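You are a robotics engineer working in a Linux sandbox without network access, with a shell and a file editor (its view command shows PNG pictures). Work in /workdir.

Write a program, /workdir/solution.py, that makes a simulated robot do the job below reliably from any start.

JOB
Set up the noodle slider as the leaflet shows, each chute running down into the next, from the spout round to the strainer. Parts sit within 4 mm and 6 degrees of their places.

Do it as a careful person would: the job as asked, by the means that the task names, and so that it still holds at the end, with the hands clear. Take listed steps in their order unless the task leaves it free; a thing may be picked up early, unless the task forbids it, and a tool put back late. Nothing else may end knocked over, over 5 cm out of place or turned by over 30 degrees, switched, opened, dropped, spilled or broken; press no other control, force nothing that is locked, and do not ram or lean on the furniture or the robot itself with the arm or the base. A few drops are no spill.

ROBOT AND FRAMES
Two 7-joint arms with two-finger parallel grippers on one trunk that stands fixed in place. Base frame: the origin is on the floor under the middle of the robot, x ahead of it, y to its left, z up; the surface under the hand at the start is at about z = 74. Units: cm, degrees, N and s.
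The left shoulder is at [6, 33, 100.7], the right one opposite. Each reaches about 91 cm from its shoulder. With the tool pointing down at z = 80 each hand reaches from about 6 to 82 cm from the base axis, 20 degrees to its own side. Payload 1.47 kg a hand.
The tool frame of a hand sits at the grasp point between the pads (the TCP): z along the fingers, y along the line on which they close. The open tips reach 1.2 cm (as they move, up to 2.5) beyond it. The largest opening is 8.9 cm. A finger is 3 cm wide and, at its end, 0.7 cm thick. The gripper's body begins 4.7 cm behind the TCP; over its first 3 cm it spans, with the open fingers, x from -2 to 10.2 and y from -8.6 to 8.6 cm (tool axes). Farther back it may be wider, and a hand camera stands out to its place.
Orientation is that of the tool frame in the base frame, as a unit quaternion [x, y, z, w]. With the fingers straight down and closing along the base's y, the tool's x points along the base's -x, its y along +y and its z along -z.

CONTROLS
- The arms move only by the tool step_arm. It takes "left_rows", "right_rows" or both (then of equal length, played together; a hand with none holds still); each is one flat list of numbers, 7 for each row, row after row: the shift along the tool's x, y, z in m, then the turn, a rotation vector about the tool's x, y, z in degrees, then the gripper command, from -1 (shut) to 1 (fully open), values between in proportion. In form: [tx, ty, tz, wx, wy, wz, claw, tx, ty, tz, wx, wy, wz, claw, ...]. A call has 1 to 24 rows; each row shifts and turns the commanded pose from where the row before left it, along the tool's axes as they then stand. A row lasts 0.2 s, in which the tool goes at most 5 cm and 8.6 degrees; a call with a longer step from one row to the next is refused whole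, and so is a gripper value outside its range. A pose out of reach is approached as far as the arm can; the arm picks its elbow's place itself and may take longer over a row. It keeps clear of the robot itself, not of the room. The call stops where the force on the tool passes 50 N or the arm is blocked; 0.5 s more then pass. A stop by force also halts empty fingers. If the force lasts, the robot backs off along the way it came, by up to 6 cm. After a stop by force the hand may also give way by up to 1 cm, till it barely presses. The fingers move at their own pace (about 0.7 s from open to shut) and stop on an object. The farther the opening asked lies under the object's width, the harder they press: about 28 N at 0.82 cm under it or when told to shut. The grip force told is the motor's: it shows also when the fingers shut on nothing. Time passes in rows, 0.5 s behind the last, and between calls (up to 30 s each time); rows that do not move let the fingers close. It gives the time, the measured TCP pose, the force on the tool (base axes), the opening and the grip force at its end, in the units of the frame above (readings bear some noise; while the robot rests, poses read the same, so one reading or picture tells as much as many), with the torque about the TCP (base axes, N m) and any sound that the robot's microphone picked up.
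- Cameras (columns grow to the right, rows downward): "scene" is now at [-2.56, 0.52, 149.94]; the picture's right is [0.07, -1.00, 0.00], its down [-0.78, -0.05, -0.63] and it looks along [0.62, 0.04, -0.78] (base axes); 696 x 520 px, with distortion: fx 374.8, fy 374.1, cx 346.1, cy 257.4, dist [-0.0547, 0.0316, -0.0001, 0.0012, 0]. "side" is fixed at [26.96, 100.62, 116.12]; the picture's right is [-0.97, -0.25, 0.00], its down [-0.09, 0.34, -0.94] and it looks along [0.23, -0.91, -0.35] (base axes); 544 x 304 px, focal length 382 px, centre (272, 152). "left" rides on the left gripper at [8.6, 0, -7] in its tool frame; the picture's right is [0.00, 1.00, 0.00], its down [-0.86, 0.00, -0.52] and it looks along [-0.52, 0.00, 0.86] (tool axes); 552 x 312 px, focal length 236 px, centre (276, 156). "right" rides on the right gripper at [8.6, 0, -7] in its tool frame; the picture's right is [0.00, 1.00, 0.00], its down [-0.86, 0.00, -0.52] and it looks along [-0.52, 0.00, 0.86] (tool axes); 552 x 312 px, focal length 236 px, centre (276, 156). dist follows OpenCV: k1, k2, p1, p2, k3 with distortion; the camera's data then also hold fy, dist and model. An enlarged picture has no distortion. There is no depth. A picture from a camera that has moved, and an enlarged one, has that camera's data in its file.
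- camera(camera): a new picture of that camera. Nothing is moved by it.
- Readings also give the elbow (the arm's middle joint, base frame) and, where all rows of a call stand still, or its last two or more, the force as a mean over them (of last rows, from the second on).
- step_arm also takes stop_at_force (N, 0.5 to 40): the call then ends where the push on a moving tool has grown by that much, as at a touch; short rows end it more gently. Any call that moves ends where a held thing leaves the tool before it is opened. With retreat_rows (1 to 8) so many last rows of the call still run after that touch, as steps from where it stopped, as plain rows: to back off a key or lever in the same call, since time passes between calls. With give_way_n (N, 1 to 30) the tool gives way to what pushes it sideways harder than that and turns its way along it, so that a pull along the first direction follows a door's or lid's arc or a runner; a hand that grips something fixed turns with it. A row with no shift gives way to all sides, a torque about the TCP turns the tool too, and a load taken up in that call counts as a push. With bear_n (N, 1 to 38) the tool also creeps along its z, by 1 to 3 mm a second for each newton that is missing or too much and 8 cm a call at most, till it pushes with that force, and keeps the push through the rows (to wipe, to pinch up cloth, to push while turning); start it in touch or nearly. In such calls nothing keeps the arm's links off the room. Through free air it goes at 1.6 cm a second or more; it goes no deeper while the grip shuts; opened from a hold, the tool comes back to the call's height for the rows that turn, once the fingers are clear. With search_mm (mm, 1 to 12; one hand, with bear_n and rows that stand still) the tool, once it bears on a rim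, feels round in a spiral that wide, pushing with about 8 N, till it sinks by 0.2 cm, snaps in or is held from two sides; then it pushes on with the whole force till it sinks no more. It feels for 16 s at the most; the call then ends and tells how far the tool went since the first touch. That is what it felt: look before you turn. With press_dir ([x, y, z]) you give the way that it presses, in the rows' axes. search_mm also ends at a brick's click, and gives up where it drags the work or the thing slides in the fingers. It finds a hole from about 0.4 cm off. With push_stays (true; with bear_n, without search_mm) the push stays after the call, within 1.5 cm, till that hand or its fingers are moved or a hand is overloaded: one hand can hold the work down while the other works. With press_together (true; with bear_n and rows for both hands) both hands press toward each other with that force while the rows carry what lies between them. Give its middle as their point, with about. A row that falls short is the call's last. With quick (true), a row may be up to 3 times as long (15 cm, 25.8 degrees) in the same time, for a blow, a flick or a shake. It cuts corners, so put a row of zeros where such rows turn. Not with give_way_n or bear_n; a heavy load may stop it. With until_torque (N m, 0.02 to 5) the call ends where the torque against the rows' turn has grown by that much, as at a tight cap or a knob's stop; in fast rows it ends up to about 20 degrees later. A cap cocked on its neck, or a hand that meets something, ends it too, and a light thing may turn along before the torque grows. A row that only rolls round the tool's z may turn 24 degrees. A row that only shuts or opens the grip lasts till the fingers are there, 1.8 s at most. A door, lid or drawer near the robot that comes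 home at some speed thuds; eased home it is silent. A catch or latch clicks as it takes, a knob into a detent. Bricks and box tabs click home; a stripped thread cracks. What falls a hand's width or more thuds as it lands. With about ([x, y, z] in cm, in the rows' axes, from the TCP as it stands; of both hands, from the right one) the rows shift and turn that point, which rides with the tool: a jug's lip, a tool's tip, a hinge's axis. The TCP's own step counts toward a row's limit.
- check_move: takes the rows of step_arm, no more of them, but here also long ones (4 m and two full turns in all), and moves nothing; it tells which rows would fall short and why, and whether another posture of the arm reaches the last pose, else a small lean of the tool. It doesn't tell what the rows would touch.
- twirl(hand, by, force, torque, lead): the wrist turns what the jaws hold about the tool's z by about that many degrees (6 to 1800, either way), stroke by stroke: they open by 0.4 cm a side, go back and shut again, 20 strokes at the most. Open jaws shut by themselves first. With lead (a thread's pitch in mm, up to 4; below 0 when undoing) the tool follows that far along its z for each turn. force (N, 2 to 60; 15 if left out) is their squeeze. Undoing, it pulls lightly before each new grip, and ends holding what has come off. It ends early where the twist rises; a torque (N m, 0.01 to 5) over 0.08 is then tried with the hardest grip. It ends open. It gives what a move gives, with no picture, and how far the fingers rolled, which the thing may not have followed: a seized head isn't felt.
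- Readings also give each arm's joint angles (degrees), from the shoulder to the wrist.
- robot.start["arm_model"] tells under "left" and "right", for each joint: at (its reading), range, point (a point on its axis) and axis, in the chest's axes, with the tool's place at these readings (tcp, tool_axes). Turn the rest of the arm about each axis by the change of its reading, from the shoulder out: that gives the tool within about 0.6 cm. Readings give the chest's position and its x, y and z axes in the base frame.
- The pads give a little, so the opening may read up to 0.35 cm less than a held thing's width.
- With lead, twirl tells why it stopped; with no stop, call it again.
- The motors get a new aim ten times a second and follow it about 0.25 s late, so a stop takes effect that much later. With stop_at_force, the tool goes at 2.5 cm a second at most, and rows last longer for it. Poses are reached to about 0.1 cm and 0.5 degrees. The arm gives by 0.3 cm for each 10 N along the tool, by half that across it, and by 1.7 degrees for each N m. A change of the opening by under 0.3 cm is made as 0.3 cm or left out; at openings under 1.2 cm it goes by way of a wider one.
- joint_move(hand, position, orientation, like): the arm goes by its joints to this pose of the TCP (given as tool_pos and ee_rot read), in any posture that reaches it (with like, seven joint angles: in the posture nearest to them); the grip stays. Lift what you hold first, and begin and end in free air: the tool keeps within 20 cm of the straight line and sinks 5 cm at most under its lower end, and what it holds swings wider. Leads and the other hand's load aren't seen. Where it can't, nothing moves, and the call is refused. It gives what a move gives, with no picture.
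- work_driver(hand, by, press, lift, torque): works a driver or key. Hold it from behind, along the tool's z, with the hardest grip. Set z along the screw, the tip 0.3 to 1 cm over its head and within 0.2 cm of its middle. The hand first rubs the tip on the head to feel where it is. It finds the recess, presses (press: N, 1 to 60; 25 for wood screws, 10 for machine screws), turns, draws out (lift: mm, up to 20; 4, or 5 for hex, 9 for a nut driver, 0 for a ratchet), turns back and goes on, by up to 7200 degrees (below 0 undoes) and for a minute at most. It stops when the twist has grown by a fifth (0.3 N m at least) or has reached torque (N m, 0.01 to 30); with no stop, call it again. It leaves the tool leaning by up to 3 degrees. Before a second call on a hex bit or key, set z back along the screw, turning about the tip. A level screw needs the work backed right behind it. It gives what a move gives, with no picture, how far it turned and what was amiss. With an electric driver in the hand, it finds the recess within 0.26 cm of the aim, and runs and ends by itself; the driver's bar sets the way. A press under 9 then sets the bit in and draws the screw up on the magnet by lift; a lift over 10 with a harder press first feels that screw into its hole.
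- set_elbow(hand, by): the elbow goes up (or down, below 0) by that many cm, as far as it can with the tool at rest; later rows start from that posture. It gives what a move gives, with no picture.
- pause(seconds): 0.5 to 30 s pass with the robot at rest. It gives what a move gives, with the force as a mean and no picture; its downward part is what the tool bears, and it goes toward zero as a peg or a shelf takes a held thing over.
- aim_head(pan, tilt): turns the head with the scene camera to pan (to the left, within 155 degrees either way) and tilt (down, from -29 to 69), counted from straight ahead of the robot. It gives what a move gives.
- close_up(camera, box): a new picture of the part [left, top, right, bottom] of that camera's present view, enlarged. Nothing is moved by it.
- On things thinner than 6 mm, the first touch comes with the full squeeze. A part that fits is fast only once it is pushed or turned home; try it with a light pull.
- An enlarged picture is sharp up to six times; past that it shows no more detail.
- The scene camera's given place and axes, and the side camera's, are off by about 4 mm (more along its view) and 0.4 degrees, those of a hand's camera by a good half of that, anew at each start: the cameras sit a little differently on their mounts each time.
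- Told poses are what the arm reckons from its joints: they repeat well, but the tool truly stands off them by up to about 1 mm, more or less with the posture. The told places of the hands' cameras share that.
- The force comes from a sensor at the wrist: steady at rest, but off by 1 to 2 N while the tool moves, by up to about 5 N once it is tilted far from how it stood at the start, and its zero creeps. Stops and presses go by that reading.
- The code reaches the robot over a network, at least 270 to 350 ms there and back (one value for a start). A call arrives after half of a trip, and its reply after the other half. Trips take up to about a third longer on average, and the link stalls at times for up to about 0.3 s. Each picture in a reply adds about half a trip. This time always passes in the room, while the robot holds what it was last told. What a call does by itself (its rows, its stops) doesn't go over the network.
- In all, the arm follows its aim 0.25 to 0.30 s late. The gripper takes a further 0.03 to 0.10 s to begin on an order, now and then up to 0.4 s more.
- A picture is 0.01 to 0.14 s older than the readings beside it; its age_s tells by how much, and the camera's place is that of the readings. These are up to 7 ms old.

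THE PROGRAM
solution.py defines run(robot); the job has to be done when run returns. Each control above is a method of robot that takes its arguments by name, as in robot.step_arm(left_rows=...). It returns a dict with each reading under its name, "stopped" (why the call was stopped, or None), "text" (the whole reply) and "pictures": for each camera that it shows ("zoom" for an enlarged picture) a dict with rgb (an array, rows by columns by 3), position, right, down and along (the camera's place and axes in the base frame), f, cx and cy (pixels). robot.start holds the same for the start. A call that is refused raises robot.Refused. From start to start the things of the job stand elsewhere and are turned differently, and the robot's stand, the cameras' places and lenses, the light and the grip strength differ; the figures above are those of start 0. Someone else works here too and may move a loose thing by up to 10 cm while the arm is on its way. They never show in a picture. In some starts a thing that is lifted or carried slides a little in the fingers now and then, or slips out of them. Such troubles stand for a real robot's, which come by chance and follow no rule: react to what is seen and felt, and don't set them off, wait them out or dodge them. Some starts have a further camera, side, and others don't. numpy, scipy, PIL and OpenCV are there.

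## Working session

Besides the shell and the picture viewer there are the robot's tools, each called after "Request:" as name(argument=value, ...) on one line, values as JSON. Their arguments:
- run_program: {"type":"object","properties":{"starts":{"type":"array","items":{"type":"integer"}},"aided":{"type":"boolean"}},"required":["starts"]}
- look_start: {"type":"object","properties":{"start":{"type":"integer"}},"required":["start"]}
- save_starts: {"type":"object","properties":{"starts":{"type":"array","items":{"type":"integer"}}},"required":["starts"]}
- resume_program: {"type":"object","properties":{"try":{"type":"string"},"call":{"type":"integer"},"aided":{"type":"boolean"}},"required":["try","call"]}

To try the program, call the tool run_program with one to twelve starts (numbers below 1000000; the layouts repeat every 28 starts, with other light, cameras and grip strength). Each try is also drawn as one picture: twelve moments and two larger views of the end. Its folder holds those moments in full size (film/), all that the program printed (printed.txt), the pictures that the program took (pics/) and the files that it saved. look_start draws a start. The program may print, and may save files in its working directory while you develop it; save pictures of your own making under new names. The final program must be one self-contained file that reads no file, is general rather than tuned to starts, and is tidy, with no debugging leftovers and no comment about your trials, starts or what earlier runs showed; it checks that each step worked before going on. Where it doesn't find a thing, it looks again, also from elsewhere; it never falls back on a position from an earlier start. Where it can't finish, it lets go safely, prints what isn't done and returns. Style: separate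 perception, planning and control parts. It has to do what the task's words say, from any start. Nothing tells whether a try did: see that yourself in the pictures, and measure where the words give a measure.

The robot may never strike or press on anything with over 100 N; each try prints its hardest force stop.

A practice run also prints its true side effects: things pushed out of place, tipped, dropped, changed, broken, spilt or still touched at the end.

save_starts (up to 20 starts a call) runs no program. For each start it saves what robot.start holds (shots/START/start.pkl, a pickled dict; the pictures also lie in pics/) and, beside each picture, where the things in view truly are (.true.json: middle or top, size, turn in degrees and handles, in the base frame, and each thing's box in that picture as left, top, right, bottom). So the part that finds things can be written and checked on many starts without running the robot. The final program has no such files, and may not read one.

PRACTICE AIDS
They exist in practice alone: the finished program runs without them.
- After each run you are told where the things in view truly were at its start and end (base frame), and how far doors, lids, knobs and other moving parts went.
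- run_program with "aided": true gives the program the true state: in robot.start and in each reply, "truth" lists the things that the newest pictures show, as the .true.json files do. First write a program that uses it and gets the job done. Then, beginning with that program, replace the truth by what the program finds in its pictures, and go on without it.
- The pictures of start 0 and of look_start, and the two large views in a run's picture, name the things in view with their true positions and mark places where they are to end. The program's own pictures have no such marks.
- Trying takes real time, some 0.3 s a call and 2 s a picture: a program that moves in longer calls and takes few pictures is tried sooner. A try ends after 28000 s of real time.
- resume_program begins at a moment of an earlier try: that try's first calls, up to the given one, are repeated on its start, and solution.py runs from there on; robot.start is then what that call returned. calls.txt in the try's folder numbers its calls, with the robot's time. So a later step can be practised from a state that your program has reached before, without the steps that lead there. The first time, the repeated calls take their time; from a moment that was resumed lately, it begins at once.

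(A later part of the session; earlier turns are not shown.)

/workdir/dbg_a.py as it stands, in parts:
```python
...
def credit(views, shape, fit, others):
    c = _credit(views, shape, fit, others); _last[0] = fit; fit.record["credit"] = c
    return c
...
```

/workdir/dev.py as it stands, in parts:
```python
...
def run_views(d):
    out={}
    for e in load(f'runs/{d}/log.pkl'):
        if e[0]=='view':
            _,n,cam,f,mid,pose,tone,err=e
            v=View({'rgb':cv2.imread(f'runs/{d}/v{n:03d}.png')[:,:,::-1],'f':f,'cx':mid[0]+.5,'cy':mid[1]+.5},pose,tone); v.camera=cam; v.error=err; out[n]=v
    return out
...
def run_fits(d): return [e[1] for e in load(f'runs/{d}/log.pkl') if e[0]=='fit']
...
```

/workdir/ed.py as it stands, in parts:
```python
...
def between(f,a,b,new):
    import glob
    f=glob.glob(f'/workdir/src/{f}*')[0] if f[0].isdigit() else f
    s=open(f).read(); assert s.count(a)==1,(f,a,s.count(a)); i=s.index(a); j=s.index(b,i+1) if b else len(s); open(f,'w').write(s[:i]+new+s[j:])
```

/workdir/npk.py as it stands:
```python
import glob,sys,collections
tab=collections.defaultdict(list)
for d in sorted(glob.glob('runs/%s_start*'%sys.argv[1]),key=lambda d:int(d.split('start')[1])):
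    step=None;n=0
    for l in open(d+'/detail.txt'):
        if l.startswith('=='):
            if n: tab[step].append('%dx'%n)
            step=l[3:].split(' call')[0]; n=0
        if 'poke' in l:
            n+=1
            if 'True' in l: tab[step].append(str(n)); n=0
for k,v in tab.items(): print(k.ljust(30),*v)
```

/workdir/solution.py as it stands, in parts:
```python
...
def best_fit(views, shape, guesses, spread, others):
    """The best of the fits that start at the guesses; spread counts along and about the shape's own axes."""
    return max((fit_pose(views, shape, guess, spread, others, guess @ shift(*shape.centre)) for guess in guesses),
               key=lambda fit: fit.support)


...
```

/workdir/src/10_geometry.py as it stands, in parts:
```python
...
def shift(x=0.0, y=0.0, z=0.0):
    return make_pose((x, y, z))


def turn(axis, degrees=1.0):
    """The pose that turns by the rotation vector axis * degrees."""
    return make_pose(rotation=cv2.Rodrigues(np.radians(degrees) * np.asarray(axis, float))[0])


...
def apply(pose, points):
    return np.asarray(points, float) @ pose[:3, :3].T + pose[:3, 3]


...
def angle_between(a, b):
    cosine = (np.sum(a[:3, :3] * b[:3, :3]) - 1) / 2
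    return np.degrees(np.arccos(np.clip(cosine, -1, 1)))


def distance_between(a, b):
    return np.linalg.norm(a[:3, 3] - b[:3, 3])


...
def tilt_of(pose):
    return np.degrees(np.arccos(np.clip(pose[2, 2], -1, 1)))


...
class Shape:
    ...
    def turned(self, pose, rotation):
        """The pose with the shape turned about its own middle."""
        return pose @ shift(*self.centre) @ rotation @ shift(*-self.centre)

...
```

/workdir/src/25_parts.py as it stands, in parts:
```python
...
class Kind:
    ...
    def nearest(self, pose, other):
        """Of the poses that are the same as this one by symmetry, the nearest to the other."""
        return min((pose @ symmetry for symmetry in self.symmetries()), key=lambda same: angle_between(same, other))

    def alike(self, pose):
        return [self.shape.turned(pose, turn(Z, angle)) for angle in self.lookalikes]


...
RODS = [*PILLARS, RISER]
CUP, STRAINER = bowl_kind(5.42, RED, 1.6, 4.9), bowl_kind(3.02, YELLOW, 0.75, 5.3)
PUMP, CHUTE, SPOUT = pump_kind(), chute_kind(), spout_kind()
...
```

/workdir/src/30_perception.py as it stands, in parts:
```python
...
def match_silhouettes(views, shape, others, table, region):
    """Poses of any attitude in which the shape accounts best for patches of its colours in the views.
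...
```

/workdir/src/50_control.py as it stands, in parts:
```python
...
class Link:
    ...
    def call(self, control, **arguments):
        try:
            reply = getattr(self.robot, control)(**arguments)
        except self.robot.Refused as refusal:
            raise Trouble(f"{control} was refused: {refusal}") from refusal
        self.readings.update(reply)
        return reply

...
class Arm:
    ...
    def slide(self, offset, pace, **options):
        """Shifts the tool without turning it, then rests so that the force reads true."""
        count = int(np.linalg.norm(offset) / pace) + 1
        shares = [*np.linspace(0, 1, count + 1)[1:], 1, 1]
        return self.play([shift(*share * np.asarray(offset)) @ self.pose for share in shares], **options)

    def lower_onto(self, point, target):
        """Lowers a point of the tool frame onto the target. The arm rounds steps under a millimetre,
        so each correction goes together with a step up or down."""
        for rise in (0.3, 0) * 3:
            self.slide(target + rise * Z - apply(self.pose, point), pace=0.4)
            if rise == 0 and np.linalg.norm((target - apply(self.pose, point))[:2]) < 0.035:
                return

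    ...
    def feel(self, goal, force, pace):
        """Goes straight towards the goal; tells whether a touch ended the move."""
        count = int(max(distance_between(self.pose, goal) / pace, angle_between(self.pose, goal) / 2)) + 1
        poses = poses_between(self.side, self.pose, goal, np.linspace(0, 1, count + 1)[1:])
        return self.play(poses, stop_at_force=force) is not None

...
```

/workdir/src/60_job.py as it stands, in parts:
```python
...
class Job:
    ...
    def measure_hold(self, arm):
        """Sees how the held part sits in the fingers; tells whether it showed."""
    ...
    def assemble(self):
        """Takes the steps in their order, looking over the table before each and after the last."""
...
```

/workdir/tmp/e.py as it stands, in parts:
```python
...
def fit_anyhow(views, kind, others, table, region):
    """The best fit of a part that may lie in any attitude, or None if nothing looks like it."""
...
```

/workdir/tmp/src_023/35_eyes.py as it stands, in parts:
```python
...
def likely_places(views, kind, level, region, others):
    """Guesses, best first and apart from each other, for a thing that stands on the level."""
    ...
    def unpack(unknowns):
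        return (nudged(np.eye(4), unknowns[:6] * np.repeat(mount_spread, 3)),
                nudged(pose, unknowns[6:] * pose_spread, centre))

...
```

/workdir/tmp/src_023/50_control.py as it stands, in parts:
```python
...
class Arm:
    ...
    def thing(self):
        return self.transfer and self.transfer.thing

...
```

```bash
cd /workdir && cat src/40_planning.py
```

```text
# ------------------------------------------------------------------ planning

SHOULDERS = {"left": np.array([6.0, 33.0, 100.7]), "right": np.array([6.0, -33.0, 100.7])}
UPPER_ARM, FOREARM = np.array([5.25, 29.3]), np.array([-7.75, 34.25])     # across and along each link
WRIST_OFFSET, TOOL_LENGTH = 7.6, 24.68
HOVER = 7.0
FAR = 3.0


@dataclass
class Postures:
    joints: np.ndarray
    links: np.ndarray         # the elbow, the wrist and the back of the hand
    strain: np.ndarray        # 0 where the arm is at ease, over 1 where it can't hold the pose


def postures(side, tools):
    """The arm's postures, elbow up, for an array of tool poses."""
    tools = np.reshape(tools, (-1, 4, 4))
    along = tools[:, :3, 2]
    back = tools[:, :3, 3] - TOOL_LENGTH * along - SHOULDERS[side]
    (upper, fore), (kink1, kink2) = np.hypot(*np.transpose([UPPER_ARM, FOREARM])), np.arctan2(*np.transpose([UPPER_ARM, FOREARM]))
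    forearm = unit(back * (1, 1, 0))
    for _ in range(10):
        wrist = back + WRIST_OFFSET * unit(np.sum(forearm * along, 1, keepdims=True) * along - forearm)
        span, outward = np.linalg.norm(wrist, axis=1), unit(wrist * (1, 1, 0))
        bend = np.arccos(np.clip((span ** 2 - upper ** 2 - fore ** 2) / (2 * upper * fore), -1, 1))
        lift = np.arccos(wrist[:, 2] / span) - np.arctan2(fore * np.sin(bend), upper + fore * np.cos(bend))
        pitch = (lift + bend - kink2)[:, None]
        forearm = np.sin(pitch) * outward + np.cos(pitch) * Z
    sideways = np.cross(Z, outward)
    hand = np.stack([np.cross(sideways, forearm), sideways, forearm], 1) @ (tools[:, :3, :3] * (-1, -1, 1))
    mirror = -1 if side == "left" else 1
    joints = np.degrees(np.column_stack([
        mirror * np.arctan2(wrist[:, 1], wrist[:, 0]), lift - kink1, 0 * lift, bend + kink1 - kink2,
        mirror * np.arctan2(hand[:, 1, 2], hand[:, 0, 2]), np.arccos(np.clip(hand[:, 2, 2], -1, 1)),
        mirror * np.arctan2(hand[:, 2, 1], -hand[:, 2, 0])]))
    elbow = upper * (np.sin(lift)[:, None] * outward + np.cos(lift)[:, None] * Z)
    strain = np.max([0 * span, (span - (upper + fore - 6)) / 4.5, (joints[:, 3] - 155) / 18, (35 - joints[:, 5]) / 23,
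                     (np.abs(joints[:, 4]) - 45) / 55, (np.abs(joints[:, 6]) - 105) / 45], axis=0)
    return Postures(joints, np.stack([elbow, wrist, back], 1) + SHOULDERS[side], strain)


def limb_bodies(side, tool):
    """The upper arm and the forearm, from the elbow out."""
    elbow, wrist, _ = postures(side, tool).links[0]
    return [(LIMB_SHAPE, pointing(elbow, end)) for end in (SHOULDERS[side], wrist)]


def poses_between(side, start, goal, shares):
    """Tool poses on the straight way; the hand rolls the way round that the wrist allows."""
    yaws, swings = [], []
    for pose, roll in zip((start, goal), postures(side, [start, goal]).joints[:, 6]):
        swings.append(unit(np.cross(-Z, pose[:3, 2])) * (180 - tilt_of(pose)))
        about = heading(pose[:3, 3] - SHOULDERS[side]) + (roll if side == "left" else -roll)
        yaws.append(about + wrap(heading((turn(-swings[-1]) @ pose)[:, 0]) - about))
    shares = np.asarray(shares, float)[:, None]
    swing = Rotation.from_rotvec(swings[0] + shares * (swings[1] - swings[0]), degrees=True)
    roll = Rotation.from_rotvec((180 + yaws[0] + shares * (yaws[1] - yaws[0])) * Z, degrees=True)
    poses = np.tile(np.eye(4), (len(shares), 1, 1))
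    poses[:, :3, :3] = (swing * roll).as_matrix() @ DOWN[:3, :3]
    poses[:, :3, 3] = start[:3, 3] + shares * (goal[:3, 3] - start[:3, 3])
    return poses


def sweep_between(side, start, goal):
    """How far the tool goes and turns on the straight way."""
    poses = poses_between(side, start, goal, np.linspace(0, 1, 5))
    return distance_between(start, goal), 4 * max(map(angle_between, poses, poses[1:]))


def straight_in(tool):
    """Tool poses on the way from the hover to a grasp."""
    return [tool @ shift(z=-back) for back in (0, 1.5, 3, 5, HOVER)]


class Load:
    """The hand at some opening, with the shape that it may hold and that shape's pose in the tool frame."""

    def __init__(self, opening, shape=None, pose=None):
        self.boxes = np.concatenate([finger_boxes(opening), HAND_BOXES])
        self.opening, self.shape, self.pose = opening, shape, pose


class Obstacles:
    def __init__(self, bodies, table=-np.inf):
        self.points = np.vstack([np.empty((0, 3))] + [apply(pose, shape.cloud) for shape, pose in bodies]).astype(np.float32)
        self.table = table

    def box_gap(self, frame, boxes):
        local = (self.points - frame[:3, 3].astype(np.float32)) @ frame[:3, :3].astype(np.float32)
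        for axis in (2, 1, 0):
            local = local[(local[:, axis] > boxes[:, 0, axis].min() - FAR) & (local[:, axis] < boxes[:, 1, axis].max() + FAR)]
        outside = np.maximum(np.maximum(boxes[:, 0] - local[:, None], local[:, None] - boxes[:, 1]), 0)
        lowest = frame[2, 3] + (boxes * frame[2, :3]).min(1).sum(1).min()
        return min(lowest - self.table, np.sqrt((outside ** 2).sum(2).min(initial=FAR ** 2)))

    def link_gap(self, start, end, radius):
        lowest = min(start[2], end[2]) - radius
        points = self.points[self.points[:, 2] > lowest - FAR] - start
        share = np.clip(points @ (end - start) / np.sum((end - start) ** 2), 0, 1)
        nearest = np.linalg.norm(points - share[:, None] * (end - start), axis=1).min(initial=FAR + radius)
        return min(lowest - self.table, nearest - radius)

    def gap(self, tool, links, load):
        """The clearance of arm, hand and load, up to FAR."""
        elbow, wrist, back = links
        gaps = [self.box_gap(tool, load.boxes), self.link_gap(elbow, wrist, 7.0), self.link_gap(wrist, back, 5.5),
                self.link_gap(back, apply(tool, (0, 0, -19)), 5.0)]
        if load.shape is not None:
            gaps.append(self.box_gap(tool @ load.pose, load.shape.boxes))
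        return min(gaps)

    def least_gap(self, side, tools, load):
        return min(self.gap(tool, links, load) for tool, links in zip(tools, postures(side, tools).links))

    def hand_gap(self, tool, opening):
        """The clearance of the hand alone, on its straight way to or from the pose."""
        return min(self.box_gap(pose, Load(opening).boxes) for pose in straight_in(tool))


def plan_route(side, start, goal, load, obstacles, caution=1.0):
    """The shortest of the clear ways that rise, pass at most one via point and come down; None if none is.
    With less caution it passes things closer and strains the arm more."""
    ends = [(pose, obstacles.least_gap(side, [pose], load)) for pose in (start, goal)]
    if ends[1][1] < 0.02:
        return None
    most_strain = max(1.45 - 0.45 * caution, postures(side, [start, goal]).strain.max() + 0.05)
    rises = (0, 3, 6, 10, 15, 21, 28)
    nodes = [shift(z=rise) @ pose for pose in (start, goal) for rise in rises]
    middle = poses_between(side, start, goal, [0.5])[0]
    for x, y, z in itertools.product((32, 42, 52, 62)[load.shape is not None:], (-20, -10, 0, 10, 20), (14, 22, 30, 38, 46)):
        nodes.append(make_pose((x, middle[1, 3] + y, obstacles.table + z), middle[:3, :3]))

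    @cache
    def clear(a, b):
        length, angle = sweep_between(side, nodes[a], nodes[b])
        tools = poses_between(side, nodes[a], nodes[b], np.linspace(0, 1, int(length / 1.5 + angle / 6) + 2))
        posture = postures(side, tools)
        if posture.strain.max() > most_strain:
            return False
        for k in sorted(range(len(tools)), key=lambda k: (k % 4, -k)):
            needed = min(2.2, 3 * caution, *(gap - 0.15 + 0.12 * caution * max(distance_between(tools[k], end) - 2, 0) for end, gap in ends))
            if obstacles.gap(tools[k], posture.links[k], load) < needed:
                return False
        return True

    count, places = len(rises), np.array(nodes)[:, :3, 3]
    lengths = np.linalg.norm(places[:, None] - places, axis=2)
    vias = [[]] + [[k] for k in range(2 * count, len(nodes)) if postures(side, nodes[k]).strain[0] < 1]
    routes = [list(dict.fromkeys([0, up, *via, count + down, count]))
              for up in range(count) for down in range(count) for via in vias]
    for route in sorted(routes, key=lambda r: lengths[r[:-1], r[1:]].sum() + 3 * len(r) + 12 * (max(r) >= 2 * count)):
        legs = list(zip(route, route[1:]))
        if all(clear(*leg) for leg in [legs[0], legs[-1]] + legs[1:-1]):
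            return [nodes[k] for k in route[1:]]
    return None


def cheapest(options, estimate, cost):
    """Gives the options of finite cost, the cheapest first; estimate is a lower bound that is quick to get."""
    waiting = []
    for number, option in enumerate(sorted(options, key=estimate)):
        while waiting and waiting[0][0] <= estimate(option):
            yield heapq.heappop(waiting)[2]
        if cost(option) < np.inf:
            heapq.heappush(waiting, (cost(option), number, option))
    yield from (option for _, _, option in sorted(waiting))


def crowding(gap, least):
    """The cost of a clearance."""
    return 2.5 * max(1 - gap / 1.8, 0) if gap > least else np.inf


def effort_of(side, tools, lift, steepest=60):
    """The cost of coming straight to each of the tool poses and rising from it."""
    strain = np.max([postures(side, t).strain for t in (tools, tools @ shift(z=-HOVER), shift(z=lift) @ tools)], axis=0)
    slant = np.degrees(np.arccos(np.clip(-tools[:, 2, 2], -1, 1)))
    return np.where((strain < 1) & (slant < steepest), 2 * strain ** 2 + slant / 48 + (np.maximum(slant - 40, 0) / 30) ** 2, np.inf)


@dataclass(eq=False)
class Reach:
    """A hand's way to a thing in some pose."""
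    side: str
    thing: Thing
    grasp: Grasp
    tool: np.ndarray
    obstacles: Obstacles
    effort: float = 0.0

    @classmethod
    def options(cls, thing, pose, grasps, obstacles):
        tools = pose @ np.array([grasp.pose for grasp in grasps])
        return [cls(side, thing, grasp, tool, obstacles, effort + grasp.cost / 2) for side in SHOULDERS
                for grasp, tool, effort in zip(grasps, tools, effort_of(side, tools, thing.kind.lift)) if effort < np.inf]

    @property
    def above(self):
        return shift(z=self.thing.kind.lift) @ self.tool

    def resembles(self, other):
        return self.side == other.side and distance_between(self.tool, other.tool) < 1 and angle_between(self.tool, other.tool) < 10

    def clearance(self, spare):
        """The room round the hand while its fingers are open by that much more than the thing's width."""
        if self.obstacles.least_gap(self.side, [self.tool], Load(self.grasp.width)) < 0.05:
            return 0.0
        tools = straight_in(self.tool) + [self.above] * (not self.thing.held_by)
        return self.obstacles.least_gap(self.side, tools, Load(self.grasp.width + spare))


class Taking(Reach):
    @cached_property
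    def room(self):
        """The clearance and the opening with which the fingers come in best."""
        own, best = Obstacles([(self.thing.kind.shape, self.tool @ invert(self.grasp.pose))]), (0.0, None)
        for spare in (2.4, 1.6, 1.0):
            if best[0] < spare / 2:
                gap = min(self.clearance(spare), 0.75 * spare)
                if gap > best[0] + 0.1 and own.hand_gap(self.tool, self.grasp.width + spare) > 0.15:
                    best = gap, self.grasp.width + spare
        return best

    @property
    def cost(self):
        return self.effort + crowding(self.room[0], 0.15)

    def leads_to(self, tool, caution):
        """Whether the lifted thing can be carried to this tool pose."""
        load = Load(self.grasp.width, self.thing.kind.shape, invert(self.grasp.pose))
        return plan_route(self.side, self.above, tool, load, self.obstacles, caution) is not None


class Setting(Reach):
    @cached_property
    def cost(self):
        return self.effort + crowding(self.clearance(0.3), 0.05)


@dataclass
class Plan:
    """How a part is taken and set down: by one hand, or by two with a handover between them."""
    taking: Taking
    setting: Setting

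    @property
    def estimate(self):
        return self.taking.effort + self.setting.effort + angle_between(self.taking.tool, self.setting.tool) / 400

    @property
    def cost(self):
        known = self.estimate + self.setting.cost - self.setting.effort
        return known + self.taking.cost - self.taking.effort if known < np.inf else known


def hands_fit(giving, taking):
    """The room that two hands have on one part while the one comes in and the other leaves."""
    if giving.pose[:3, 2] @ taking.pose[:3, 2] > 0.75:
        return 0.0
    gap = Obstacles(hand_bodies(giving.pose, giving.width)).hand_gap(taking.pose, taking.width + 1.6)
    return gap and min(gap, Obstacles(hand_bodies(taking.pose, taking.width)).hand_gap(giving.pose, giving.width + 1.0) + 0.2)


class Planner:
    """Plans how a loose part gets to its place; bias(reach) makes some reaches cost more."""

    def __init__(self, scene, thing, place, obstacles, bias=lambda reach: 0):
        self.scene, self.thing, self.obstacles, self.bias = scene, thing, obstacles, bias
        self.settings = self.reaches(Setting, place, thing.kind.grasps)

    def reaches(self, sort, pose, grasps):
        reaches = sort.options(self.thing, pose, grasps, self.obstacles)
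        for reach in reaches:
            reach.effort += self.bias(reach)
        return reaches

    def in_one_hand(self):
        """The plans without a handover, the best first."""
        plans = [Plan(taking, setting) for taking in self.reaches(Taking, self.thing.pose, self.thing.kind.grasps)
                 for setting in self.settings if (taking.side, taking.grasp.family) == (setting.side, setting.grasp.family)]
        return cheapest(plans, attrgetter("estimate"), attrgetter("cost"))

    def direct(self):
        return next((plan for plan in itertools.islice(self.in_one_hand(), 8) if plan.taking.leads_to(plan.setting.above, 1.0)), None)

    def by_handover(self):
        """Where no handover suits any taking, the plan at least gets the part lifted out to a better place."""
        takings = self.reaches(Taking, self.thing.pose, self.thing.kind.pinches + self.thing.kind.grasps)
        takings = list(itertools.islice(cheapest(takings, attrgetter("effort"), attrgetter("cost")), 30))
        pairs = ((taking, handover) for taking in takings if (handover := self.handover(taking.side, taking.grasp))
                 and taking.leads_to(handover.pose @ taking.grasp.pose, 0.3))
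        if found := list(itertools.islice(pairs, 6)):
            taking, handover = min(found, key=lambda pair: pair[0].cost + pair[1].cost)
            return Plan(taking, handover.setting)
        settings = cheapest(self.settings, attrgetter("effort"), attrgetter("cost"))
        return next((Plan(takings[0], setting) for setting in settings if takings and setting.side != takings[0].side), None)

    def handover(self, side, giving):
        """How the other hand takes the part over from this one, which holds it by the given grasp."""
        fit = cache(lambda grasp: crowding(hands_fit(giving, grasp), 0.5))
        options = [(setting, grasp) for setting in self.settings if setting.side != side
                   for grasp in self.thing.kind.grasps if grasp.family == setting.grasp.family]

        def cost(option):
            return fit(option[1]) + option[0].cost if fit(option[1]) < np.inf else np.inf

        tried = set()
        for setting, grasp in cheapest(options, lambda option: option[0].effort, cost):
            if grasp not in tried and len(tried) < 3:
                tried.add(grasp)
                if meeting := self.meeting({side: giving, setting.side: grasp}):
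                    return Handover(grasp, meeting[1], setting, meeting[0] + cost((setting, grasp)))
        return None

    @cached_property
    def meeting_points(self):
        """Points in the air with their costs: low ones over a bare stretch of the table are best."""
        spots = [np.array([x, y, self.scene.table]) for x in range(34, 63, 7) for y in range(-32, 33, 8)]
        tall = self.obstacles.points[self.obstacles.points[:, 2] > self.scene.table + 1.5, :2]
        return [(height / 10 + 2 * (np.linalg.norm(tall - spot[:2], axis=1).min() < 6), shift(*spot + height * Z))
                for spot in spots if self.scene.on_table(spot, 10) for height in (10, 15, 21, 28)]

    def meeting(self, grasps):
        """The cost and the part's pose at which the two hands best hold it by these grasps; None if there is none."""
        left, right = (grasps[side].pose for side in ("left", "right"))
        across = unit(right[:3, 2] - left[:3, 2])
        ahead = unit(np.cross(left[:3, 2] + right[:3, 2] + 0.01 * left[:3, 0], across))
        level = make_pose(rotation=[ahead, across, np.cross(ahead, across)]) @ shift(*-self.thing.kind.shape.centre)
        attitudes = [turn(Z, yaw) @ turn(X, roll) @ turn(Y, pitch) @ level
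                     for yaw, roll, pitch in itertools.product((0, 30, -30, 60, -60), (0, 20, -20), range(0, 360, 30))]
        attitudes = [pose for pose in attitudes if max((pose @ left)[2, 2], (pose @ right)[2, 2]) < 0.2]
        costs, points = zip(*self.meeting_points)
        costs, poses = np.repeat(costs, len(attitudes)), (np.array(points)[:, None] @ np.reshape(attitudes, (-1, 4, 4))).reshape(-1, 4, 4)
        for side, grasp in grasps.items():
            usable = costs < np.inf
            costs[usable] += effort_of(side, poses[usable] @ grasp.pose, 0, steepest=102)
        ranking = np.argsort(costs)[:min(80, np.sum(costs < np.inf))]
        return next(((costs[k], poses[k]) for k in ranking if self.has_room(poses[k], grasps)), None)

    def has_room(self, pose, grasps):
        """Whether the part in this pose and the arms that hold it keep clear of all things and of each other."""
        ways = {side: straight_in(pose @ grasp.pose)[::4] for side, grasp in grasps.items()}
        left, right = (postures(side, ways[side]).links[0, 1] for side in ("left", "right"))
        if left[1] - right[1] < 15 or self.obstacles.box_gap(pose, self.thing.kind.shape.boxes) < 2.2:
            return False
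        return all(obstacles.least_gap(side, ways[side], Load(grasps[side].width + 1.6)) > 2.2
                   for side, other in itertools.permutations(grasps)
                   for obstacles in (self.obstacles, Obstacles(limb_bodies(other, ways[other][0]))))


@dataclass
class Handover:
    grasp: Grasp              # of the hand that takes over
    pose: np.ndarray          # of the part while both hold it
    setting: Setting
    cost: float


def rank_parts(scene, step):
    """The loose parts that suit the step; first the one that leaves the best choice for the like steps to come."""
    parts = scene.loose(step.kind)
    if len(parts) < 2:
        return parts
    steps, costs = [s for s in scene.undone() if s.kind is step.kind], {}
    for (k, later), part in itertools.product(enumerate(steps), parts):
        mounted = [(s.kind.shape, scene.base.pose @ s.place) for s in steps[:k]]
        obstacles = Obstacles([thing.body for thing in scene.placed(*(parts if k else [part]))] + mounted, scene.table)
        plan = next(Planner(scene, part, scene.base.pose @ later.place, obstacles).in_one_hand(), None)
        costs[part, k] = plan.cost if plan else 20 if k else 50
    orders = sorted(itertools.permutations(parts), key=lambda order: sum(costs[part, k] for k, part in enumerate(order)))
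    return list(dict.fromkeys(order[0] for order in orders))


def resting_places(scene, thing, origin):
    """Poses in which a held thing can be left: in the holder, on a bare spot upright or as it lay, or where it lay."""
    kind, points = thing.kind, Obstacles([other.body for other in scene.placed()]).points[:, :2]
    origins = [] if origin is None else [origin]
    for hole in HOLDER_HOLES * (kind in RODS and not scene.holder.lost):
        poses = [scene.holder.pose @ hole @ shift(z=-PEG_LENGTH) @ symmetry for symmetry in kind.symmetries()]
        yield from (pose for pose in poses if not scene.taken(pose))
    attitudes = [make_pose(rotation=pose[:3, :3]) @ shift(*-kind.shape.centre) for pose in (np.eye(4), *origins)]
    spots = [np.array([x, y, scene.table]) for x in range(32, 65, 4) for y in range(-44, 45, 4)]
    rooms = [np.linalg.norm(points - spot[:2], axis=1).min() - kind.shape.radius for spot in spots]
    for room, spot in sorted(zip(rooms, spots), key=lambda item: np.linalg.norm(item[1] - thing.centre) - 5 * min(item[0], 8)):
        if room > 2 and scene.on_table(spot, kind.shape.radius + 5):
            for attitude, yaw in itertools.product(attitudes, (0, 45, -45, 90, -90, 180)):
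                yield shift(*spot) @ shift(z=-kind.shape.bottom(attitude)) @ turn(Z, yaw) @ attitude
    yield from origins


def plan_viewpoints(side, point, distance, count, obstacles):
    """Tool poses, as different as can be, from which the empty hand's camera looks at the point."""
    azimuth = heading(point - SHOULDERS[side])
    tools = []
    for pitch, roll in itertools.product((10, -5, 25, 40), (0, 45, -45, 95, -95)):
        camera = shift(*point) @ turn(Z, azimuth + 180 + roll) @ turn(Y, CAMERA_PITCH - pitch) @ DOWN
        camera[:3, :3] = (camera @ CAMERA_MOUNT)[:3, :3]
        tool = camera @ shift(z=-distance) @ invert(CAMERA_MOUNT)
        if postures(side, tool).strain[0] < 0.7 and obstacles.least_gap(side, [tool], Load(8.8)) > 2.5:
            tools.append(tool)
    chosen = tools[:1]
    while len(chosen) < min(count, len(tools)):
        chosen.append(max(tools, key=lambda tool: min(
            angle_between(tool, other) + 3 * distance_between(tool @ CAMERA_MOUNT, other @ CAMERA_MOUNT) for other in chosen)))
    return sorted(chosen, key=lambda tool: postures(side, tool).joints[0, 6])


def plan_glances(side, tool, opening, landmarks, obstacles, bodies):
    """Tool poses on either side of the given one, turned like it, from which the camera sees the landmarks."""
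    level = turn(Z, heading(tool[:, 1]) - 90)

    def merit(offset):
        pose = shift(*apply(level, offset)) @ tool
        to_camera = invert(pose @ CAMERA_MOUNT)
        seen = apply(to_camera, landmarks)
        rays = seen / seen[:, 2:]
        depths = cast_rays(rays, [(shape, to_camera @ place) for shape, place in [(finger_shape(opening), pose), *bodies]])[0]
        share = np.mean((depths > seen[:, 2] - 0.3) & (np.abs(rays[:, :2]) < (1.05, 0.58)).all(1) & (seen[:, 2] > 0))
        return share - 0.03 * np.linalg.norm(np.abs(offset) - (0, 4.5, 0)), pose

    glances = []
    for sign in (1, -1):
        offsets = itertools.product((-6, -3, 0, 3, 6), sign * np.array([2.5, 4.5, 7]), (0, 2, 4, 8))
        poses = (pose for _, pose in sorted(map(merit, offsets), key=itemgetter(0), reverse=True)
                 if postures(side, pose).strain[0] < 1 and obstacles.least_gap(side, [pose], Load(opening)) > 1.7)
        glances += itertools.islice(poses, 1)
    return glances
```

```bash
cd /workdir && cat > tmp/loc.py <<'E'
import sys
from collections import OrderedDict
for d in sys.argv[1:]:
    try: V=run_views(d); F=run_fits(d)
    except Exception as e: print(d,'no log'); continue
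    groups=OrderedDict()
    for r in F:
        if r['stage']=='locate': groups.setdefault(tuple(r['views']),[]).append(r)
    for vs,rs in groups.items():
        r=rs[-1]; views,S,o=unpack(r,V); kind=SH[r['shape']]
        reg=lambda p,margin=0: np.ones(len(np.atleast_2d(p)),bool)
        t=time.time(); fit=fit_anyhow(views,kind,o,74.0,reg); t=time.time()-t
        old=max([x for x in rs if 'credit' in x] or rs,key=lambda x:x.get('credit',0))
        print(d,vs,r['shape'],'old c%.2f s%.2f tilt %.0f'%(old.get('credit',-1),old['support'],tilt_of(old['pose'])),apply(old['pose'],S.centre),
              '| new',fit and ('c%.2f s%.2f tilt %.0f'%(credit(views,S,fit,o),fit.support,tilt_of(fit.pose)),apply(fit.pose,S.centre)),'%.1fs'%t)
E
cat py; grep -l "locate v" runs/*/detail.txt | xargs -n1 dirname | xargs -n1 basename | tr '\n' ' '; ./py tmp/loc.py 029_start7
```

```text
#!/bin/bash
cd /workdir; PYTHONPATH=/workdir:$PYTHONPATH exec python "$@"
024_start4 029_start2 029_start4 029_start7 029_start8 029_start9 029_start7 no log
```

```bash
cd /workdir && sed -i '1i from dev import *' tmp/loc.py && ./py tmp/loc.py 029_start7 029_start2 029_start4 029_start8 029_start9 024_start4
```

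```text
029_start7 (32, 33, 34) cup old c0.57 s0.26 tilt 95 [42.27 45.98 76.93] | new ('c0.57 s0.26 tilt 89', array([42.13, 46.14, 76.75])) 1.7s
029_start7 (50, 51, 52) cup old c0.57 s0.26 tilt 95 [42.21 46.55 76.96] | new ('c0.60 s0.25 tilt 96', array([42.15, 46.44, 77.01])) 1.6s
029_start7 (65, 66, 67) cup old c0.51 s0.23 tilt 96 [42.19 46.6  76.71] | new ('c0.58 s0.29 tilt 95', array([42.52, 46.09, 76.91])) 1.6s
029_start7 (80, 81, 82) cup old c0.58 s0.28 tilt 95 [41.89 44.31 76.93] | new ('c0.55 s0.26 tilt 95', array([41.97, 44.32, 76.97])) 1.6s
029_start7 (122, 123, 124) cup old c0.94 s0.44 tilt 86 [35.55 27.62 76.29] | new ('c0.95 s0.44 tilt 86', array([35.55, 27.62, 76.29])) 1.5s
029_start2 (120, 121, 122) p1 old c0.84 s0.35 tilt 90 [48.22 -3.45 77.16] | new ('c0.82 s0.34 tilt 90', array([48.22, -3.46, 77.16])) 1.8s
029_start4 (198, 199, 200) chute old c0.95 s0.52 tilt 78 [ 43.48 -24.51  75.8 ] | new ('c0.95 s0.53 tilt 78', array([ 43.48, -24.51,  75.8 ])) 1.6s
029_start8 (120, 121, 122) p1 old c0.86 s0.39 tilt 90 [57.28 -4.06 77.18] | new ('c0.87 s0.39 tilt 90', array([57.28, -4.06, 77.18])) 1.6s
029_start9 (226, 227, 228) spout old c0.98 s0.70 tilt 1 [38.68 11.96 75.92] | new ('c0.98 s0.70 tilt 1', array([38.68, 11.96, 75.92])) 1.4s
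024_start4 (43, 44, 45) p3 old c0.84 s0.34 tilt 90 [43.93 -1.37 77.15] | new ('c0.84 s0.34 tilt 90', array([43.93, -1.37, 77.15])) 2.1s
024_start4 (84, 85, 86) p1 old c0.98 s0.57 tilt 107 [59.35 -3.3  76.15] | new ('c0.97 s0.57 tilt 74', array([59.34, -3.3 , 76.14])) 1.7s
024_start4 (185, 186, 187) chute old c0.98 s0.62 tilt 76 [ 39.67 -20.57  75.72] | new ('c0.98 s0.62 tilt 76', array([ 39.67, -20.57,  75.72])) 1.8s
024_start4 (250, 251, 252) spout old c0.99 s0.68 tilt 96 [29.28  9.25 74.94] | new ('c0.84 s0.39 tilt 53', array([29.43,  9.18, 75.6 ])) 1.7s
024_start4 (281, 282, 283) spout old c0.07 s0.12 tilt 75 [88.94 79.15 78.9 ] | new ('c0.29 s0.14 tilt 132', array([ 3.86, 37.06, 76.18])) 1.7s
024_start4 (284, 285, 286) spout old c0.09 s0.04 tilt 59 [92.11 59.78 80.58] | new ('c0.39 s0.20 tilt 92', array([ 7.96, 33.26, 74.71])) 1.5s
024_start4 (287, 288, 289) spout old c0.99 s0.72 tilt 95 [34.29 37.94 74.92] | new ('c0.23 s0.18 tilt 27', array([-18.16,  -0.09,  76.49])) 1.4s
```

```bash
cd /workdir && python - <<'E'
from ed import *
between('35','def fit_anyhow(','def likely_places(','''def fit_anyhow(views, kind, others, table, region):
    """The best fit of a part that may lie in any attitude, or None if nothing looks like it."""
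    shape, matches = kind.shape, match_silhouettes(views, kind.shape, others, table, region)
    poses = [pose for score, pose in matches if score > max(0.15, 0.8 * matches[0][0])]
    if not poses:
        return None
    if kind not in RODS:
        poses = [either for pose in poses for either in (pose, shape.turned(pose, turn(Y, 180)))]
    if kind in (CUP, STRAINER, PUMP):
        # These have much the same silhouette however they lie.
        poses[:0] = [shift(*apply(poses[0], shape.centre)) @ turn(Z, yaw) @ turn(Y, pitch) @ shift(*-shape.centre)
                     for pitch in (0, 180, 90) for yaw in range(0, 360, 30)]
    guesses = []
    for pose in poses:
        if all(distance_between(pose, guess) > 1.5 or angle_between(kind.nearest(pose, guess), guess) > 25 for guess in guesses):
            guesses.append(pose)
    rough = best_fit(views, shape, guesses[:28], (0.5, 0.5, 0.5, 7, 7, 7), others)
    return best_fit(views, shape, kind.alike(rough.pose), (0.3, 0.3, 0.3, 4, 4, 8), others)


''')
E
sed -i 's|reg=lambda p,margin=0: np.ones(len(np.atleast_2d(p)),bool)|reg=lambda p: (abs(p[:,0]-60)<40)\&(abs(p[:,1])<75)|' tmp/loc.py;  ./py tmp/loc.py 029_start7 029_start2 029_start4 029_start8 029_start9 024_start4; cat ed.py
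```

```text
029_start7 (32, 33, 34) cup old c0.57 s0.26 tilt 95 [42.27 45.98 76.93] | new ('c0.98 s0.45 tilt 0', array([42.27, 46.24, 76.67])) 2.1s
029_start7 (50, 51, 52) cup old c0.57 s0.26 tilt 95 [42.21 46.55 76.96] | new ('c0.98 s0.45 tilt 0', array([42.27, 46.25, 76.64])) 1.9s
029_start7 (65, 66, 67) cup old c0.51 s0.23 tilt 96 [42.19 46.6  76.71] | new ('c0.96 s0.48 tilt 0', array([42.5 , 46.34, 76.66])) 2.0s
029_start7 (80, 81, 82) cup old c0.58 s0.28 tilt 95 [41.89 44.31 76.93] | new ('c0.97 s0.48 tilt 0', array([41.85, 44.58, 76.66])) 1.9s
029_start7 (122, 123, 124) cup old c0.94 s0.44 tilt 86 [35.55 27.62 76.29] | new ('c0.94 s0.43 tilt 86', array([35.57, 27.62, 76.27])) 1.9s
029_start2 (120, 121, 122) p1 old c0.84 s0.35 tilt 90 [48.22 -3.45 77.16] | new ('c0.82 s0.34 tilt 90', array([48.22, -3.46, 77.16])) 1.8s
029_start4 (198, 199, 200) chute old c0.95 s0.52 tilt 78 [ 43.48 -24.51  75.8 ] | new ('c0.95 s0.53 tilt 78', array([ 43.48, -24.51,  75.8 ])) 1.6s
029_start8 (120, 121, 122) p1 old c0.86 s0.39 tilt 90 [57.28 -4.06 77.18] | new ('c0.87 s0.39 tilt 90', array([57.28, -4.06, 77.18])) 1.9s
029_start9 (226, 227, 228) spout old c0.98 s0.70 tilt 1 [38.68 11.96 75.92] | new ('c0.98 s0.70 tilt 1', array([38.68, 11.96, 75.92])) 1.5s
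024_start4 (43, 44, 45) p3 old c0.84 s0.34 tilt 90 [43.93 -1.37 77.15] | new ('c0.84 s0.34 tilt 90', array([43.93, -1.37, 77.15])) 2.0s
024_start4 (84, 85, 86) p1 old c0.98 s0.57 tilt 107 [59.35 -3.3  76.15] | new ('c0.97 s0.57 tilt 74', array([59.34, -3.3 , 76.14])) 1.7s
024_start4 (185, 186, 187) chute old c0.98 s0.62 tilt 76 [ 39.67 -20.57  75.72] | new ('c0.98 s0.62 tilt 76', array([ 39.67, -20.57,  75.72])) 1.8s
024_start4 (250, 251, 252) spout old c0.99 s0.68 tilt 96 [29.28  9.25 74.94] | new ('c0.99 s0.68 tilt 96', array([29.28,  9.25, 74.94])) 1.8s
024_start4 (281, 282, 283) spout old c0.07 s0.12 tilt 75 [88.94 79.15 78.9 ] | new ('c0.09 s0.17 tilt 131', array([83.81, 72.51, 79.34])) 1.7s
024_start4 (284, 285, 286) spout old c0.09 s0.04 tilt 59 [92.11 59.78 80.58] | new ('c0.08 s0.04 tilt 93', array([96.1 , 60.77, 78.04])) 1.7s
024_start4 (287, 288, 289) spout old c0.99 s0.72 tilt 95 [34.29 37.94 74.92] | new ('c0.99 s0.72 tilt 95', array([34.29, 37.94, 74.93])) 1.5s
def sub(f,a,b):
    import glob
    f=glob.glob(f'/workdir/src/{f}*')[0] if f[0].isdigit() else f
    s=open(f).read(); assert s.count(a)==1,(f,a,s.count(a)); open(f,'w').write(s.replace(a,b))
def between(f,a,b,new):
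    import glob
    f=glob.glob(f'/workdir/src/{f}*')[0] if f[0].isdigit() else f
    s=open(f).read(); assert s.count(a)==1,(f,a,s.count(a)); i=s.index(a); j=s.index(b,i+1) if b else len(s); open(f,'w').write(s[:i]+new+s[j:])
```

```bash
cd /workdir && python npk.py 029; awk '/== pump/,/== shortest/' runs/029_start3/detail.txt | cut -c1-170 | head -90
```

```text
dipping cup                    1 2 1 1 1 1 2 9 13x 4 2 1 1 1 1
strainer                       2 2 1 1 3 4 1 5 1 1 1 2 1
pump                           2 8 2 44 12 2 44 5 16 11 2 3 4 2
shortest pillar                1 2 1 1 1 1 1 1 1 1 2 1
tallest pillar                 1 1 1 1 1 1 1 1 1 1 1 1
tall pillar                    1 2 1 1 1 1 1 1 1 1 1 1
short pillar                   1 1 1 1 1 1 1 1 1 1 1 1 1
chute on the shortest pillar   1 1 1 1 1 1 3 1 1 1 1 1
chute on the short pillar      1 1 4 1 1 1 1 1 1 1 1 1
chute on the tall pillar       1 1 1 1 1 1 1 1 1 1 1 1
chute on the tallest pillar    1 7 1 1 1 1 1 1 1 1 1 1
riser pipe                     1 1 1 1 1 1 1 1 1 1 1 1
spout                          1 2 1 1 1 1 1 1 1 1 4 1
== pump call 149 t 296.1
   seat v [45, 46] q 0.77 f 0.63 s 0.35 c -1.00 d[-0.09 -0.13 -0.08] r[ 0.  -0.1  0.4]
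   measure v [47] q 0.96 f 0.88 s 0.46 c 0.96 d[-0.1  -0.16 -0.13] r[ 0.  -0.3 -0.4]
   plan left cost 0.2 gap 1.80 w 4.40 slant 0 set by left J [ 27  -8 -24 144  -5  43  31] model J7 27 elbow off 2
   measure v [48] q 0.98 f 0.95 s 0.54 c 0.98 d[0.01 0.01 0.09] r[-0.   0.1  0.2]
   opening 0.00 -> 4.39 F [-0.1, -0.5, 0.0] call 160
   set in at [38.77  5.57 76.  ] call 161
   hold v [49] q 0.97 f 0.94 s 0.53 c 0.97 d[ 0.06 -0.03  0.02] r[-0.2  0.1  0.2]
   hold v [50] q 0.95 f 0.91 s 0.49 c 0.95 d[ 0.01 -0.01 -0.  ] r[-0.  -0.2  0.1]
   poke False 0.87 [-0.09  0.02  1.47] <0.6 [-0.06 -0.04  0.01] -0.9 -0.8 3.5 -1.6
   hold v [51] q 0.80 f 0.54 s 0.45 c 0.80 d[ 0.01 -0.01  0.  ] r[-0.1 -0.1  0.1]
   poke False 0.87 [ 0.05 -0.1   1.54] <0.1 [ 0.03 -0.06  0.03] -1.3 -1.1 2.6 -1.1
   poke False 0.81 [0.03 0.02 1.58] <0.1 [-0.01  0.06  0.08] -1.4 -1.3 2.1 -1.4
   poke False 0.93 [-0.02  0.08  1.44] <0.1 [ 0.03  0.   -0.04] -1.3 0.6 6.3 -1.5
   poke False 0.90 [ 0.02 -0.05  1.45] <0.1 [ 0.01 -0.02 -0.02] -1.0 -0.8 4.4 -0.9
   poke False 0.84 [-0.08  0.02  1.53] <0.1 [-0.08 -0.02  0.01] -1.3 -1.2 2.4 -1.1
   poke False 0.88 [0.01 0.08 1.53] <0.1 [-0.    0.06  0.04] -1.3 -0.2 3.7 -1.1
   poke False 0.80 [-0.04  0.04  1.48] <0.1 [-0.01  0.02 -0.01] -1.0 -1.2 3.0 -1.4
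   hold v [52] q 0.80 f 0.55 s 0.45 c 0.80 d[0. 0. 0.] r[ 0.1 -0.1 -0.1]
   poke False 0.87 [-0.06 -0.02  1.59] <0.2 [-0.08 -0.04  0.03] -1.2 -0.4 3.0 -1.3
   poke False 0.87 [-0.    0.03  1.49] <0.2 [-0.05  0.1  -0.01] -1.3 -0.7 3.6 -1.0
   poke False 0.83 [-0.01  0.06  1.5 ] <0.2 [-0.05  0.05 -0.03] -1.1 -1.2 3.6 -1.2
   poke False 0.86 [-0.02  0.02  1.51] <0.2 [-0.02 -0.   -0.01] -1.2 0.1 3.7 -1.1
   poke False 0.84 [-0.04 -0.03  1.53] <0.2 [ 0.02 -0.02  0.04] -0.8 -0.9 2.9 -1.5
   poke False 0.83 [-0.02 -0.09  1.44] <0.2 [ 0.03 -0.04 -0.03] -0.8 -0.6 3.0 -1.5
   poke False 0.86 [ 0.02 -0.11  1.53] <0.2 [-0.   -0.01  0.04] -1.0 -0.9 3.4 -1.5
   hold v [53] q 0.83 f 0.56 s 0.47 c 0.83 d[-0.01  0.   -0.  ] r[-0.   0.  -0.1]
   poke False 0.80 [0.06 0.05 1.49] <0.1 [0.04 0.08 0.02] -1.0 -1.0 2.8 -1.2
   poke False 0.86 [-0.04 -0.02  1.53] <0.1 [-0.01 -0.03 -0.02] -1.0 -0.9 3.4 -1.1
   poke False 0.81 [-0.02  0.04  1.5 ] <0.1 [-0.01 -0.02  0.04] -1.0 -1.2 3.4 -1.0
   poke False 0.83 [-0.01  0.02  1.47] <0.1 [-0.01  0.   -0.04] -1.0 0.3 4.6 -1.2
   poke False 0.81 [-0.01  0.04  1.48] <0.1 [-0.    0.03 -0.03] -0.9 -0.6 3.5 -1.0
   poke False 0.79 [-0.02  0.08  1.54] <0.1 [-0.    0.03  0.06] -0.9 -0.9 3.3 -1.1
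   poke False 0.82 [-0.01  0.    1.54] <0.1 [ 0.02 -0.02  0.  ] -0.9 -1.1 2.4 -0.9
   hold v [54] q 0.82 f 0.56 s 0.45 c 0.82 d[ 0.02 -0.01  0.02] r[-0.1 -0.1  0. ]
   poke False 0.88 [-0.02 -0.03  1.52] <0.6 [-0.03 -0.01 -0.05] -1.0 -0.1 3.9 -1.1
   poke False 0.91 [-0.03  0.02  1.44] <0.6 [ 0.02 -0.03  0.  ] -0.9 0.2 6.4 -1.1
   poke False 0.87 [-0.08 -0.04  1.49] <0.6 [-0.12 -0.04 -0.01] -1.0 -0.2 4.0 -1.1
   poke False 0.88 [0.02 0.04 1.48] <0.6 [ 0.03  0.01 -0.06] -0.9 0.9 4.4 -1.0
   poke False 0.85 [0.01 0.03 1.48] <0.6 [-0.   -0.03  0.05] -1.4 -1.1 3.4 -1.3
   poke False 0.85 [ 0.05 -0.02  1.53] <0.6 [0.02 0.03 0.01] -1.2 -1.1 3.0 -1.3
   poke False 0.87 [-0.02  0.02  1.51] <0.6 [-0.   -0.01 -0.03] -1.4 -0.9 3.5 -1.2
   hold v [55] q 0.79 f 0.54 s 0.45 c 0.79 d[-0.    0.01 -0.  ] r[ 0.2 -0.1 -0.1]
   poke False 0.81 [-0.02  0.02  1.54] <0.4 [0.02 0.   0.01] -1.2 -1.2 2.3 -1.2
   poke False 0.85 [0.06 0.01 1.53] <0.4 [0.02 0.01 0.02] -1.3 0.1 3.3 -0.9
   poke False 0.83 [0.04 0.01 1.52] <0.4 [-0.    0.01 -0.01] -1.0 -0.8 3.6 -1.3
   poke False 0.84 [-0.01 -0.01  1.54] <0.4 [-0.01 -0.04 -0.01] -1.2 -1.1 2.5 -1.2
   poke False 0.83 [0.   0.01 1.54] <0.4 [ 0.01 -0.02  0.  ] -1.1 -1.2 3.0 -1.5
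   poke False 0.82 [-0.03 -0.04  1.53] <0.4 [ 0.03 -0.    0.06] -1.2 -1.1 2.2 -1.0
   poke False 0.84 [-0.04  0.01  1.56] <0.4 [-0.03  0.02 -0.02] -1.0 -1.1 3.1 -1.2
   hold v [56] q 0.80 f 0.54 s 0.45 c 0.80 d[ 0.01 -0.    0.02] r[-0.  -0.1  0.1]
   poke False 0.85 [-0.02  0.01  1.43] <0.4 [-0.04  0.04 -0.02] -1.2 -0.2 3.7 -1.1
   poke False 0.88 [-0.01 -0.05  1.49] <0.4 [0.   0.   0.02] -1.1 -0.3 3.5 -1.1
   poke False 0.87 [-0.02  0.02  1.51] <0.4 [ 0.   -0.02 -0.  ] -1.3 0.1 3.4 -1.3
   poke False 0.91 [0.01 0.02 1.44] <0.4 [ 0.01 -0.01 -0.08] -0.9 0.5 5.9 -1.0
   poke False 0.80 [ 0.01 -0.04  1.5 ] <0.4 [ 0.03 -0.02  0.01] -0.8 -0.6 2.5 -1.3
   poke False 0.84 [-0.03 -0.01  1.52] <0.4 [ 0.05 -0.02  0.01] -0.8 -0.9 3.8 -1.2
   poke False 0.86 [0.05 0.02 1.48] <0.4 [ 0.01  0.02 -0.01] -0.9 0.3 4.1 -1.0
   !! call 495 the pump doesn't go in
   PUT DOWN call 495
   hold v [57] q 0.95 f 0.90 s 0.54 c 0.95 d[-0.01 -0.    0.02] r[-0.   0.2 -0.1]
   set in at [40.   24.   74.06] call 497
   hold v [58] q 0.95 f 0.91 s 0.54 c 0.95 d[ 0.  0. -0.] r[-0. -0. -0.]
   hold v [59] q 0.99 f 0.98 s 0.54 c 0.99 d[-0.01  0.   -0.02] r[ 0.  -0.1 -0. ]
   poke True 0.00 [-0.07  0.09 -0.08] <0.7 [-0.05  0.04  0.03] -1.0 -0.9 -0.8 -0.8 -1.0 2.5 8.1 12.1 1.0
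   hold v [60] q 0.99 f 0.98 s 0.51 c 0.99 d[ 0.03 -0.01  0.02] r[-0.1 -0.1  0.1]
   opening 5.99 -> 6.01 F [-0.6, -0.7, -0.1] call 518
   left at J [ 35 -13 -20 150  -6  44  19] model J7 14 elbow off 2
   opening 7.04 -> 6.99 F [-0.9, -0.6, -0.1] call 520
   survey v 61 lost [] changed []
== pump call 526 t 924.9
   seat v [65, 66] q 0.68 f 0.55 s 0.29 c -1.00 d[-0.05  0.04  0.12] r[ 0.  -0.  -0.1]
   measure v [67] q 0.96 f 0.91 s 0.40 c 0.96 d[0.01 0.07 0.06] r[ 0.2 -0.1 -0.3]
   plan right cost 0.1 gap 1.80 w 4.40 slant 0 set by right J [ 42  49  29  68 -24  70  71] model J7 60 elbow off 5
   measure v [68] q 1.00 f 0.99 s 0.49 c 1.00 d[ 0.02 -0.03  0.  ] r[ 0.1 -0.2  0. ]
   opening 0.00 -> 4.39 F [0.7, 0.3, -0.7] call 537
   set in at [38.75  5.62 76.13] call 538
   hold v [69] q 0.99 f 0.98 s 0.50 c 0.99 d[ 0.07  0.05 -0.1 ] r[-0.   0.2 -0.3]
   hold v [70] q 0.95 f 0.89 s 0.47 c 0.95 d[-0.01 -0.01 -0.01] r[-0.2 -0.1  0.1]
   poke False 0.77 [ 0.09 -0.04  1.5 ] <0.4 [ 0.03  0.01 -0.01] -1.4 -1.5 1.2 5.5 -1.6
   hold v [71] q 0.81 f 0.56 s 0.43 c 0.81 d[0.01 0.   0.01] r[-0.  -0.1  0. ]
   poke False 0.71 [ 0.04 -0.07  1.47] <-0.3 [-0.   -0.05 -0.01] -1.7 -1.3 1.8 -1.4
   poke False 0.69 [0.05 0.   1.47] <-0.3 [-0.02  0.01 -0.02] -1.4 -1.5 1.8 -1.7
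   poke False 0.75 [ 0.   -0.02  1.5 ] <-0.3 [-0.02 -0.03 -0.03] -1.1 -1.5 1.9 6.1 -1.6
   poke False 0.68 [-0.01 -0.03  1.49] <-0.3 [-0.05 -0.08 -0.05] -1.6 -1.3 1.9 -1.7
   poke False 0.77 [-0.06 -0.05  1.51] <-0.3 [-0.01  0.02  0.02] -1.1 -1.1 1.5 5.4 -1.3
   poke False 0.76 [0.04 0.02 1.56] <-0.3 [0.01 0.   0.05] -0.9 -1.1 1.3 6.8 -1.5
   poke False 0.73 [-0.   -0.04  1.53] <-0.3 [ 0.02 -0.01 -0.  ] -1.1 -0.9 1.8 5.2 -1.1
   hold v [72] q 0.81 f 0.56 s 0.43 c 0.81 d[0. 0. 0.] r[ 0. -0. -0.]
   poke False 0.70 [-0.02  0.03  1.5 ] <0.3 [-0.    0.01 -0.06] -1.3 -0.7 2.1 -1.3
```

```bash
cd /workdir && cat build.sh && cat > tmp/x_search.py <<'E'

import time
np.set_printoptions(precision=2, suppress=True, linewidth=200)
class Done(Exception): pass
def _base(job):
    r = job.link.call("camera", camera="scene")
    return [(t["centre"], t["yaw"]) for t in r.get("truth", []) if t["name"] == "slider base"]
_J = [None]
def insert(self, tool, offsets):
    job = _J[0]
    entry, target = self.thing.kind.entry, (tool @ self.hold)[:3, 3]
    foot = self.hold[:3, 3]
    self.feel(shift(z=entry + 0.9) @ tool, force=5, pace=0.5)
    for k, (off, mm) in enumerate([((0, 0, 0), 3), ((0.15, 0, 0), 3), ((-0.12, 0.12, 0), 3), ((0, -0.2, 0), 4), ((0.15, 0.15, 0), 4), ((0.05, -0.1, 0), 2)]):
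        self.lower_onto(foot, target + off + (entry + 0.2) * Z)
        t0, c0 = self.link.readings["clock"], time.time()
        down = self.pose[:3, :3].T @ -Z
        r = self.link.call("step_arm", **{f"{self.side}_rows": [0, 0, 0, 0, 0, 0, -1] * 4}, bear_n=10, search_mm=mm, press_dir=down.tolist())
        print(off, mm, "dt %.1f real %.0f" % (r["clock"] - t0, time.time() - c0), "foot", apply(self.pose, foot) - target, "F", r[self.side + "_contact_force"], "stopped", r["stopped"])
        print("   ", [l for l in r["text"].split("\n") if not any(l.startswith(p) for p in ("left_", "right_", "clock", "chest", "head"))])
        self.slide(np.array([0, 0, target[2] + entry + 0.9 - apply(self.pose, foot)[2]]), pace=0.3)
        print("   base", _base(job))
        h = self.hold.copy(); job.measure_hold(self); print("   hold moved", self.hold[:3, 3] - h[:3, 3], round(angle_between(h, self.hold), 2))
    raise Done
Arm.insert = insert
def run(robot):
    job = _J[0] = Job(robot)
    print(_base(job))
    try: job.assemble()
    except Done: pass
E
./build.sh tmp/x_search.py
```

```text
#!/bin/bash
cd /workdir; cat src/*.py > solution.py; for f in "$@"; do cat $f >> solution.py; done; python -c "import solution" && wc -l solution.py
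2183 solution.py
```

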